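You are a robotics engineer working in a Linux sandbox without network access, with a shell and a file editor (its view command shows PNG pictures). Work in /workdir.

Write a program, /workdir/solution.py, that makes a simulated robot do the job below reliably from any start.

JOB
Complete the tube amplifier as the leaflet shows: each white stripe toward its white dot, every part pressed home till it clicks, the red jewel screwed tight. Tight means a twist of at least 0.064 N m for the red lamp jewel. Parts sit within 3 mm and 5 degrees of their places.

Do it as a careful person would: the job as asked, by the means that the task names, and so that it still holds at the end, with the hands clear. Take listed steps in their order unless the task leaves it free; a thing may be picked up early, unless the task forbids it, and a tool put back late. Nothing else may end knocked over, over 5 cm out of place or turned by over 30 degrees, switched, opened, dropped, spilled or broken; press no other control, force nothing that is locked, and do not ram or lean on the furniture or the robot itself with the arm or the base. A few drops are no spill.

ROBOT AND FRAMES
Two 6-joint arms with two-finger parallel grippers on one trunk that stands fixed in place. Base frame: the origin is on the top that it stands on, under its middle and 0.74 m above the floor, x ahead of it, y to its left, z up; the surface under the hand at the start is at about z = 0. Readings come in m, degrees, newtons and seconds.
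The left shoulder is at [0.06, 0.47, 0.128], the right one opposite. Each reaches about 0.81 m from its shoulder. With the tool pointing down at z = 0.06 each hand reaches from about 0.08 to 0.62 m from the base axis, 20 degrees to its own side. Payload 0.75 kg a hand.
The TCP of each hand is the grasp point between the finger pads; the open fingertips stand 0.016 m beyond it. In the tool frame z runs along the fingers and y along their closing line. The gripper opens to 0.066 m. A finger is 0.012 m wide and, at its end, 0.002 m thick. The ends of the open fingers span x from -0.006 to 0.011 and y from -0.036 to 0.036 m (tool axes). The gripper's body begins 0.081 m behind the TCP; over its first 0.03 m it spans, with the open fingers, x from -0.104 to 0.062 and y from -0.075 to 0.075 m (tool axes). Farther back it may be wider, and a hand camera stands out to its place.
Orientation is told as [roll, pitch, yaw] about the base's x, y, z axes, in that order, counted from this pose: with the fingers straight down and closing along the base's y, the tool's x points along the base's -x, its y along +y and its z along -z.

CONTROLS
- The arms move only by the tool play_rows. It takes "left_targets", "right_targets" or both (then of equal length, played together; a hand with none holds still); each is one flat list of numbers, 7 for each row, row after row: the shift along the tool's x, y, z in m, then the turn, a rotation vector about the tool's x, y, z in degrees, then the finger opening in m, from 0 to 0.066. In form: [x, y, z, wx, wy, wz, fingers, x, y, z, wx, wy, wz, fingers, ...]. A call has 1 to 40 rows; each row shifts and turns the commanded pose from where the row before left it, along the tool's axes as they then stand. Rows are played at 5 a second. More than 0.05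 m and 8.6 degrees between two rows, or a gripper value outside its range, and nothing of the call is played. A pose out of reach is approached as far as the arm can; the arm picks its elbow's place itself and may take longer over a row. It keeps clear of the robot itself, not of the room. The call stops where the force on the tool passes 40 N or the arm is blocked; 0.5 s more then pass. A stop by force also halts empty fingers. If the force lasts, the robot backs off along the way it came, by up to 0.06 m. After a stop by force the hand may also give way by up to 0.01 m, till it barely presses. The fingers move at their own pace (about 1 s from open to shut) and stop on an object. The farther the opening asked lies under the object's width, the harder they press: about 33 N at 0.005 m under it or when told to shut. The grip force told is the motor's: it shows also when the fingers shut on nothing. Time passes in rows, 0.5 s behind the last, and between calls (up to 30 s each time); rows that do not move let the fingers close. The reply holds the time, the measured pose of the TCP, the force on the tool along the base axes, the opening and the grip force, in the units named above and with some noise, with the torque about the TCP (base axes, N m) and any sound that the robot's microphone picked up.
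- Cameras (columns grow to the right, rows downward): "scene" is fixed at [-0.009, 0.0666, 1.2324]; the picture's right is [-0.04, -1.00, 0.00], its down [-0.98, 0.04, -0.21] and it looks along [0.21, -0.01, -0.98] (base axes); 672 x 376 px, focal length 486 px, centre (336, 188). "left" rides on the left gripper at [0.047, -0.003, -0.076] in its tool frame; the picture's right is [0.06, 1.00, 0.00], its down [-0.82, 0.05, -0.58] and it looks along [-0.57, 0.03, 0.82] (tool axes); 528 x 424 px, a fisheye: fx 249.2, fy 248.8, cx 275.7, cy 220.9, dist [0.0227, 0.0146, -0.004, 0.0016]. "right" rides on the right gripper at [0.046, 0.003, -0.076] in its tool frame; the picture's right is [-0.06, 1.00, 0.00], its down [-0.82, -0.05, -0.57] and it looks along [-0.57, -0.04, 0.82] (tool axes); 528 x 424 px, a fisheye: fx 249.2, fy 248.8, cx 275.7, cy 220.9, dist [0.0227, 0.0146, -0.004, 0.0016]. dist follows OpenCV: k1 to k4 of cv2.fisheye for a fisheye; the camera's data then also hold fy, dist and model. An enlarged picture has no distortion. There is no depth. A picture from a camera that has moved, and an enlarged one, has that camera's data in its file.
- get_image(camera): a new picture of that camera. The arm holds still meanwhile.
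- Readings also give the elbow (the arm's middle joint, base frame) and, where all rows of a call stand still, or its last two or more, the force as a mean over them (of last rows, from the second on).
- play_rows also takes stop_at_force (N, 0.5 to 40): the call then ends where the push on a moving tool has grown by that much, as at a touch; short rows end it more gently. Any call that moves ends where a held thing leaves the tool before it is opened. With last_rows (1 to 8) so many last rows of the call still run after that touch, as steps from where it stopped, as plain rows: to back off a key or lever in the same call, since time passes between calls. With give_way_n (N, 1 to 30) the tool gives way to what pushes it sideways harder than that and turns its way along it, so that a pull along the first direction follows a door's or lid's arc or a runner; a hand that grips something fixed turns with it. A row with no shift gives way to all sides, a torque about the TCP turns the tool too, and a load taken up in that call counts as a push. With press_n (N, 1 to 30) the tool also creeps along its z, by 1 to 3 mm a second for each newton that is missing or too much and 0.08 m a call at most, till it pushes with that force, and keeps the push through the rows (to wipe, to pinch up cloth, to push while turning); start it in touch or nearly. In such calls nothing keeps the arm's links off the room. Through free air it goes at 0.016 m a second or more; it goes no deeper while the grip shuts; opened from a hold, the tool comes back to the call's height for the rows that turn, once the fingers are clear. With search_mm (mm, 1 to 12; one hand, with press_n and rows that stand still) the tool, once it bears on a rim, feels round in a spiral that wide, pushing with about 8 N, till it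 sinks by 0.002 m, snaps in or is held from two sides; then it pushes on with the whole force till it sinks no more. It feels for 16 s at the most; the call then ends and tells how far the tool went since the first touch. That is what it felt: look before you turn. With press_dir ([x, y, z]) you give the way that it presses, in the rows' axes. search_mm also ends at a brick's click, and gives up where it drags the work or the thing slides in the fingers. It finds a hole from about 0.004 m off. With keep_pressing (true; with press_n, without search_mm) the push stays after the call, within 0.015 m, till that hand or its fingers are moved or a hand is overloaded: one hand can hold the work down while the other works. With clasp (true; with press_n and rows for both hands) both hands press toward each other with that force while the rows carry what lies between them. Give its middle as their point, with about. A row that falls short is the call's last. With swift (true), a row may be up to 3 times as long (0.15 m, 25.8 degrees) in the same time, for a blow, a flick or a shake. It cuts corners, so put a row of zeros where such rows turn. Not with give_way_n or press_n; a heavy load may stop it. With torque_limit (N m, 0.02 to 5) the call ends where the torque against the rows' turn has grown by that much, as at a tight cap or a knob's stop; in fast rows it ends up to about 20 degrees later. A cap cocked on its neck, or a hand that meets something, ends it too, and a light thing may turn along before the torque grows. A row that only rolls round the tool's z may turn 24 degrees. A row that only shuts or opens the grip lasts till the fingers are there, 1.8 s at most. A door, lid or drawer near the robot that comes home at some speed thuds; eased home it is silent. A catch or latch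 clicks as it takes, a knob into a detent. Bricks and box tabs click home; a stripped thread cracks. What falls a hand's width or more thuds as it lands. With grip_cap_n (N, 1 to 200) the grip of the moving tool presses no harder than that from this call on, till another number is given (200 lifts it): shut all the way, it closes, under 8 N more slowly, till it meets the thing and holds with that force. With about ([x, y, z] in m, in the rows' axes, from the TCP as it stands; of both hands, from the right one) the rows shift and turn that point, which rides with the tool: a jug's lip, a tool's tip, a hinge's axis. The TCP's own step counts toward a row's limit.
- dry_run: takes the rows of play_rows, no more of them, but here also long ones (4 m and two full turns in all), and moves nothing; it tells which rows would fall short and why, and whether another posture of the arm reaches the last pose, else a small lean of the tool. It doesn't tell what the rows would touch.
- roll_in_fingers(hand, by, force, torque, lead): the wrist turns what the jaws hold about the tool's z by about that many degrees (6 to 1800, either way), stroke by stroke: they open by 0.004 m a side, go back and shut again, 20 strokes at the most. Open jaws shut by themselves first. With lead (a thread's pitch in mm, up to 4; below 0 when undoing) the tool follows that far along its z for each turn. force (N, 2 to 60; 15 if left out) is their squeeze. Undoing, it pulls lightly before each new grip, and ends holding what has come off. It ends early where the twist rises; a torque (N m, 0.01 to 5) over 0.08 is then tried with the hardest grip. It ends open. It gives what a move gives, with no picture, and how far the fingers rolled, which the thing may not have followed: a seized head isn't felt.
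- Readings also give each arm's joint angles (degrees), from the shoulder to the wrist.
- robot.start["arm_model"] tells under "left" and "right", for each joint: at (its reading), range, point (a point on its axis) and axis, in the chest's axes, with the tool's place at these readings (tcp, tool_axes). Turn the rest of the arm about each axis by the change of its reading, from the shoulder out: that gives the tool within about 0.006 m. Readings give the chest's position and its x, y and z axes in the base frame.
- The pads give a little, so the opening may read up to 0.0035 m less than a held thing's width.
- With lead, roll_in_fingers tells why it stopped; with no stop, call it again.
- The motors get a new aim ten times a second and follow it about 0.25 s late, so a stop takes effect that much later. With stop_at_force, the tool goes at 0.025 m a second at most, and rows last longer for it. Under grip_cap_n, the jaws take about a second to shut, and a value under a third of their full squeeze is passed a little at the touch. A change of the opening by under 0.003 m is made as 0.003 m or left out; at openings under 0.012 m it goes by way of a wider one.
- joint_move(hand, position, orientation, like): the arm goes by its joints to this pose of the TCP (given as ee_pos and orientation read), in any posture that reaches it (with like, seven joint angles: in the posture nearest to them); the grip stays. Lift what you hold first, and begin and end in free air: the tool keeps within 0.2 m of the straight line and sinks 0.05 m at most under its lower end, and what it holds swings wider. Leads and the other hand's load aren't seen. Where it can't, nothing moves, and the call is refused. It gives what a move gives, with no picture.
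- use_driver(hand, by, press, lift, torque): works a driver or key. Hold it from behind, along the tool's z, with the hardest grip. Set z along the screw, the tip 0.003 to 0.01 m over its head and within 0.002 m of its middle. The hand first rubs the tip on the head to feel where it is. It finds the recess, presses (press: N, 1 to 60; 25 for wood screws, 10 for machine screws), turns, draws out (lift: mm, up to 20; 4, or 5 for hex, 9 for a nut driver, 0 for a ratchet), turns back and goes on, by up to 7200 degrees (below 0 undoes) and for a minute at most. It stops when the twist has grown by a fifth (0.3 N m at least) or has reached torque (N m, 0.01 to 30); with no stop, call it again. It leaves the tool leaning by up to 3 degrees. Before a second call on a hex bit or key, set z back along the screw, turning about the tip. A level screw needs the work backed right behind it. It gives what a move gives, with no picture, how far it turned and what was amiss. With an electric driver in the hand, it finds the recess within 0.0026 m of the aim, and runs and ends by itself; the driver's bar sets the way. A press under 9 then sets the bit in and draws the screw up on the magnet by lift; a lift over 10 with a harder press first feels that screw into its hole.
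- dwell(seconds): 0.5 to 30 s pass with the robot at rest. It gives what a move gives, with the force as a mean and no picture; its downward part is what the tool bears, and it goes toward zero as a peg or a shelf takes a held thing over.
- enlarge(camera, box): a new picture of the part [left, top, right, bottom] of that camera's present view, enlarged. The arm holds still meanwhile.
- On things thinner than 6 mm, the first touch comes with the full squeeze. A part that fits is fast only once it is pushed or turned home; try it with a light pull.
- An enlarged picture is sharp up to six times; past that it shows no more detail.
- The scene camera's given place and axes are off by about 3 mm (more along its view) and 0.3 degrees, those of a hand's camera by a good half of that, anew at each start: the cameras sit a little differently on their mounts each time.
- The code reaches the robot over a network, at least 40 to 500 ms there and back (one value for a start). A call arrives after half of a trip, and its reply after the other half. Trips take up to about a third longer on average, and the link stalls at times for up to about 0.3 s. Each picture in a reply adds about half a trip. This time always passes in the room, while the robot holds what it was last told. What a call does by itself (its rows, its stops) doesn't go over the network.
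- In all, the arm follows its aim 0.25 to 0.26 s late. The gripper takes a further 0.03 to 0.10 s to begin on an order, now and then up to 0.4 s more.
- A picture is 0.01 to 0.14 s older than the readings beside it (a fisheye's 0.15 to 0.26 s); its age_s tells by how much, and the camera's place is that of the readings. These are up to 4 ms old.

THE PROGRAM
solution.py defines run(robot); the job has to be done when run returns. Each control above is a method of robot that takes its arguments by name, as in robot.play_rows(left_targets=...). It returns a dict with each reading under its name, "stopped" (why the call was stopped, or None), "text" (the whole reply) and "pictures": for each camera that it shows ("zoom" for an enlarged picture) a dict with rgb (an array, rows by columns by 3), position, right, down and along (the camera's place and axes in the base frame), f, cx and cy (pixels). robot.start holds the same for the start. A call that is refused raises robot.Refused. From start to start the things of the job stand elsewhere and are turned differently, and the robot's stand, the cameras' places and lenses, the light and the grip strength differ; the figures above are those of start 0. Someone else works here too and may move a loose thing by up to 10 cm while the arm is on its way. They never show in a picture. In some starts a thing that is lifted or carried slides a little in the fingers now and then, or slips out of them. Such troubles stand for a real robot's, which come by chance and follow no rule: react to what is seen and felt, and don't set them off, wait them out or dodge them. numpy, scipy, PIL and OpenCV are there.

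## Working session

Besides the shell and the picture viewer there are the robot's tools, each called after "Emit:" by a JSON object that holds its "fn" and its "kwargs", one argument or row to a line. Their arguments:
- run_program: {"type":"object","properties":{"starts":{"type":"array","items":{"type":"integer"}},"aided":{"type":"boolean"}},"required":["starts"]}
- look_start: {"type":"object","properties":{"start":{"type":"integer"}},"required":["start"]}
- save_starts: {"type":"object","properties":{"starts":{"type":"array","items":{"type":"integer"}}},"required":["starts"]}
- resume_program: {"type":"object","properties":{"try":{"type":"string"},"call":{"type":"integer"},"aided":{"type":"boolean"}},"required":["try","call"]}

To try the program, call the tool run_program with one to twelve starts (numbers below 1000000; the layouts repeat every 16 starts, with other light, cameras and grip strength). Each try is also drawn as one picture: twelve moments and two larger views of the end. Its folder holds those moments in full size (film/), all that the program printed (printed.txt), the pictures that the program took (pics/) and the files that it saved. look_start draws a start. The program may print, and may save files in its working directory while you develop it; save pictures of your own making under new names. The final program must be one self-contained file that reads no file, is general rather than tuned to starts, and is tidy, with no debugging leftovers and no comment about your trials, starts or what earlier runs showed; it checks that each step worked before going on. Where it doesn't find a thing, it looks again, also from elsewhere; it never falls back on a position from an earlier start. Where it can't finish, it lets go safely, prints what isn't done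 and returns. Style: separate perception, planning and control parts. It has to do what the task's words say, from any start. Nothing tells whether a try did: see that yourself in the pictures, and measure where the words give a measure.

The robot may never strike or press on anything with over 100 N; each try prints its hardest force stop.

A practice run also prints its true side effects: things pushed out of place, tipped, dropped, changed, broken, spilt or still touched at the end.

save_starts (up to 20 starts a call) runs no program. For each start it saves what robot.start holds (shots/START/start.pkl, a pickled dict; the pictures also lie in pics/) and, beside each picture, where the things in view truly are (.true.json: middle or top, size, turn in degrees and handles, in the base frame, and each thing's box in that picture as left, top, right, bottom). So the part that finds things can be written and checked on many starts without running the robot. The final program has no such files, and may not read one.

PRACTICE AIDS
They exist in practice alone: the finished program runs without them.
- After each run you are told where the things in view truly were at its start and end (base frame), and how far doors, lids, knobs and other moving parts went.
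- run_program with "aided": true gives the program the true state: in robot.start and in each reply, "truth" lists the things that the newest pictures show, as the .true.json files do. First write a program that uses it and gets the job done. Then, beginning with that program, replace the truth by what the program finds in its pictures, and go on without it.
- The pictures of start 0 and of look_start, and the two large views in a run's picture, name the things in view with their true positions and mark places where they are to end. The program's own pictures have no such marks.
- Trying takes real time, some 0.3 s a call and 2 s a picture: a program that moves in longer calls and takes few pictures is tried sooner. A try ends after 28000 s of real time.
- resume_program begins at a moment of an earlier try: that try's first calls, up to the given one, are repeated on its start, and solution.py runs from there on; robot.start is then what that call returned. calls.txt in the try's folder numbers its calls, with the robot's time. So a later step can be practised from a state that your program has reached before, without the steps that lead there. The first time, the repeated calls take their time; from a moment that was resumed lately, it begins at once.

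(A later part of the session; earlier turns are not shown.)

View /workdir/start0/pics/000_scene.png

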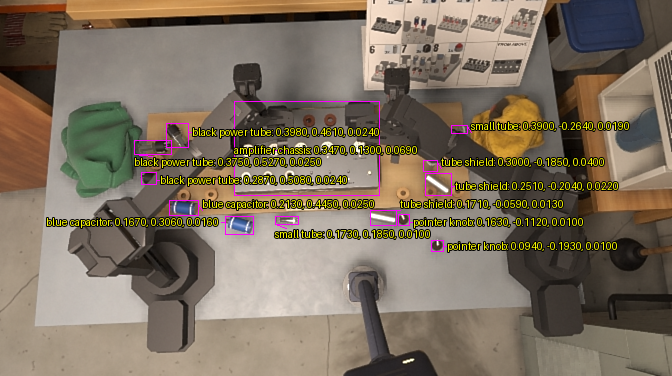

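```bash
cd /workdir; python3 - <<'E'
import pickle,numpy as np
np.set_printoptions(precision=3,suppress=True,linewidth=200)
for s in (0,4,7,11):
    for n,(e,sg,m) in pickle.load(open(f'dev/kin/{s}.pkl','rb')).items(): print(s,n,e[:9],e[9:12]*1e3,e[14:17]*1e3,len(sg))
E
cat runs/009_start4/printed.txt | cut -c1-260 | sed -n 1,60p; head -20 runs/009_start4/calls.txt | cut -c1-200; ls runs/009_start4 runs/009_start4/pics | head -40
```

```text
0 left [ 0.437 -0.354  0.046 -1.436 -1.201  2.089  0.01  -0.008  0.013] [-351.177 -129.85    -1.12 ] [-0.633 -0.248 -0.183] 8
0 right [ 0.991 -0.479 -0.235 -3.003  0.92   2.989  0.007 -0.003  0.222] [-344.576 -125.541   -2.195] [-0.516 -0.585  2.127] 7
4 left [ 0.235  0.729 -0.832 -0.505 -0.283  2.155  0.019  0.026  0.011] [-350.396 -129.094   -0.984] [-0.049 -1.081  1.3  ] 8
4 right [-1.161 -0.168  0.007  3.768  0.088  0.338 -0.009 -0.075  0.135] [-347.979 -132.716    2.041] [2.22  0.717 2.131] 7
7 left [-0.879 -0.434 -0.126  2.444 -2.734 -0.511  0.009  0.068 -0.214] [-355.391 -128.591   -0.354] [ 0.545  0.232 -1.727] 8
7 right [-0.086 -0.363  0.018  0.33  -0.478 -1.82  -0.002 -0.062  0.161] [-349.168 -128.794   -0.583] [-0.61 -0.2  -0.11] 7
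11 left [-0.474 -0.55   0.128  1.456 -0.508  0.389  0.003  0.009 -0.008] [-348.557  -28.053   -0.05 ] [0.99  0.902 0.697] 8
11 right [-2.335 -0.701  0.367  7.902  1.707 -0.757  0.033  0.009 -0.227] [-338.886  -35.509   -1.73 ] [-0.774 -0.745 -1.89 ] 8
at t 8.1 p [ -8.3719 243.5501  90.525 ] F [0.8, 0.2, 1.7] Tq [0.0, 0.05, 0.0] gap 0.05 0.0 None []
grip t 9.8 p [ -8.3771 244.1361  89.4269] F [1.5, 0.5, 3.9] Tq [-0.1, 0.03, -0.05] gap 0.0275 32.8 None []
grip t 10.7 p [ -8.3771 244.1361  89.4269] F [0.7, 0.2, 3.9] Tq [-0.12, 0.01, -0.04] gap 0.0275 33.3 None []
gripped truth (array([-0.012,  0.245,  0.058]), -113.0, 0) in tool [ 3.5955 -0.819  31.4312]
lift t 12.9 p [ -8.785  245.2339 189.9933] F [1.3, 0.6, -1.0] Tq [-0.01, -0.05, -0.03] gap 0.0275 32.9 None []
lifted truth (array([-0.013,  0.246,  0.158]), -113.0, 0) in tool [ 4.0278 -1.244  32.0024]
hover t 16.8 p [ -0.3649 143.6068 150.808 ] F [0.4, -0.2, 1.4] Tq [0.02, 0.02, 0.02] gap 0.0275 33.0 None []
err [ 0.0002 -0.0002  0.0027]
hover truth (array([-0.005,  0.143,  0.118]), -87.0, 0) in tool [ 4.6656 -0.6138 32.8035]
down0 t 23.8 p [ -0.5273 143.6035 147.6866] F [-0.8, -0.5, 1.7] Tq [0.03, 0.01, 0.01] gap 0.0275 32.8 None []
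    err [ 0.0212 -0.2144 -0.4485]
down1 t 24.9 p [ -0.1228 143.2305 145.1963] F [0.5, -0.4, 1.4] Tq [-0.06, 0.0, 0.04] gap 0.0275 33.4 None []
    err [ 0.5508 -0.8644 -2.9409]
down2 t 26.0 p [ -0.2068 143.1249 141.9812] F [0.1, -0.3, 1.8] Tq [-0.04, 0.02, -0.01] gap 0.0275 33.1 None []
    err [ 0.4659 -0.9714 -6.1559]
down3 t 27.1 p [ -0.3036 143.2148 139.3661] F [0.7, -0.3, 1.5] Tq [0.01, -0.01, 0.01] gap 0.0275 33.2 None []
    err [ 0.3681 -0.8827 -8.7709]
down4 t 28.1 p [ -0.1818 143.0234 137.0616] F [0.8, -0.2, 7.1] Tq [0.06, 0.14, 0.02] gap 0.0275 33.0 None []
    err [  0.4894  -1.0753 -11.0754]
down5 t 29.4 p [  0.1911 142.8181 136.9707] F [0.2, 0.5, 12.1] Tq [0.14, 0.21, 0.05] gap 0.0275 33.3 None []
    err [  0.9924  -1.4182 -11.1697]
down6 t 30.5 p [  0.5984 142.713  136.8757] F [-1.4, 1.1, 16.9] Tq [0.26, 0.34, 0.0] gap 0.0275 32.8 None []
    err [  1.5315  -1.5148 -11.2701]
down7 t 31.6 p [  0.811  142.8104 136.8859] F [-2.2, 1.3, 19.0] Tq [0.24, 0.36, -0.02] gap 0.0275 33.3 None []
    err [  2.1489  -1.5612 -11.2722]
down8 t 32.7 p [  1.8111 142.4994 136.4096] F [-1.5, 2.0, 22.5] Tq [0.28, 0.38, -0.02] gap 0.0275 32.7 None []
    err [  3.6873  -2.169  -11.7592]
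down9 t 33.7 p [  0.3066 142.8023 135.5188] F [-5.3, 3.0, 28.0] Tq [0.31, 0.32, -0.09] gap 0.0275 32.6 None ['heard: snap']
    err [  2.1765  -1.8595 -12.6499]
down10 t 34.8 p [  0.3054 142.804  135.5203] F [-7.1, 4.8, 32.4] Tq [0.38, 0.43, -0.01] gap 0.0275 32.8 None []
    err [  2.1754  -1.9951 -12.6454]
down11 t 35.9 p [  0.3967 142.79   135.4316] F [-8.5, 6.1, 38.5] Tq [0.38, 0.47, -0.07] gap 0.0275 32.4 None []
    err [  2.5323  -2.1586 -12.7373]
down12 t 37.0 p [  1.0144 142.691  133.5557] F [-8.7, 6.6, 38.3] Tq [0.35, 0.46, -0.06] gap 0.0275 33.4 None []
    err [  3.6902  -2.4154 -14.6201]
down13 t 37.9 p [  1.2212 142.6807 133.2587] F [0.5, 0.8, 1.3] Tq [-0.24, -0.1, -0.09] gap 0.0275 33.0 stopped in row 2 (left hand): the force on the tool passed its limit at 41 N (the readings are from after the stop); the commanded pose is now the measured o
    err [  3.8981  -2.4327 -14.917 ]
pressed truth (array([-0.004,  0.142,  0.104]), -88.0, 0) in tool [ 6.0384 -0.2274 29.1081]
1 0.8 s joint_move
2 2.3 s play_rows
3 3.2 s joint_move
4 4.0 s play_rows
5 5.7 s play_rows
6 6.6 s play_rows
7 8.1 s play_rows
8 9.8 s play_rows
9 10.7 s play_rows
10 10.9 s get_image
11 11.1 s enlarge
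12 12.9 s play_rows
13 13.1 s get_image
14 13.3 s enlarge
15 15.3 s play_rows
16 16.8 s play_rows
17 16.9 s get_image
18 17.2 s enlarge
19 21.6 s play_rows
20 22.5 s play_rows
runs/009_start4:
calls.txt
film
film.png
pics
printed.txt
solution.py
views.pkl

runs/009_start4/pics:
000_left.json
000_left.png
000_right.json
000_right.png
000_scene.json
000_scene.png
011_left.json
011_left.png
013_zoom.json
013_zoom.png
015_left.json
015_left.png
016_zoom.json
016_zoom.png
020_left.json
020_left.png
021_zoom.json
021_zoom.png
025_zoom.json
025_zoom.png
032_zoom.json
032_zoom.png
043_zoom.json
043_zoom.png
044_left.json
044_left.png
045_zoom.json
045_zoom.png
```

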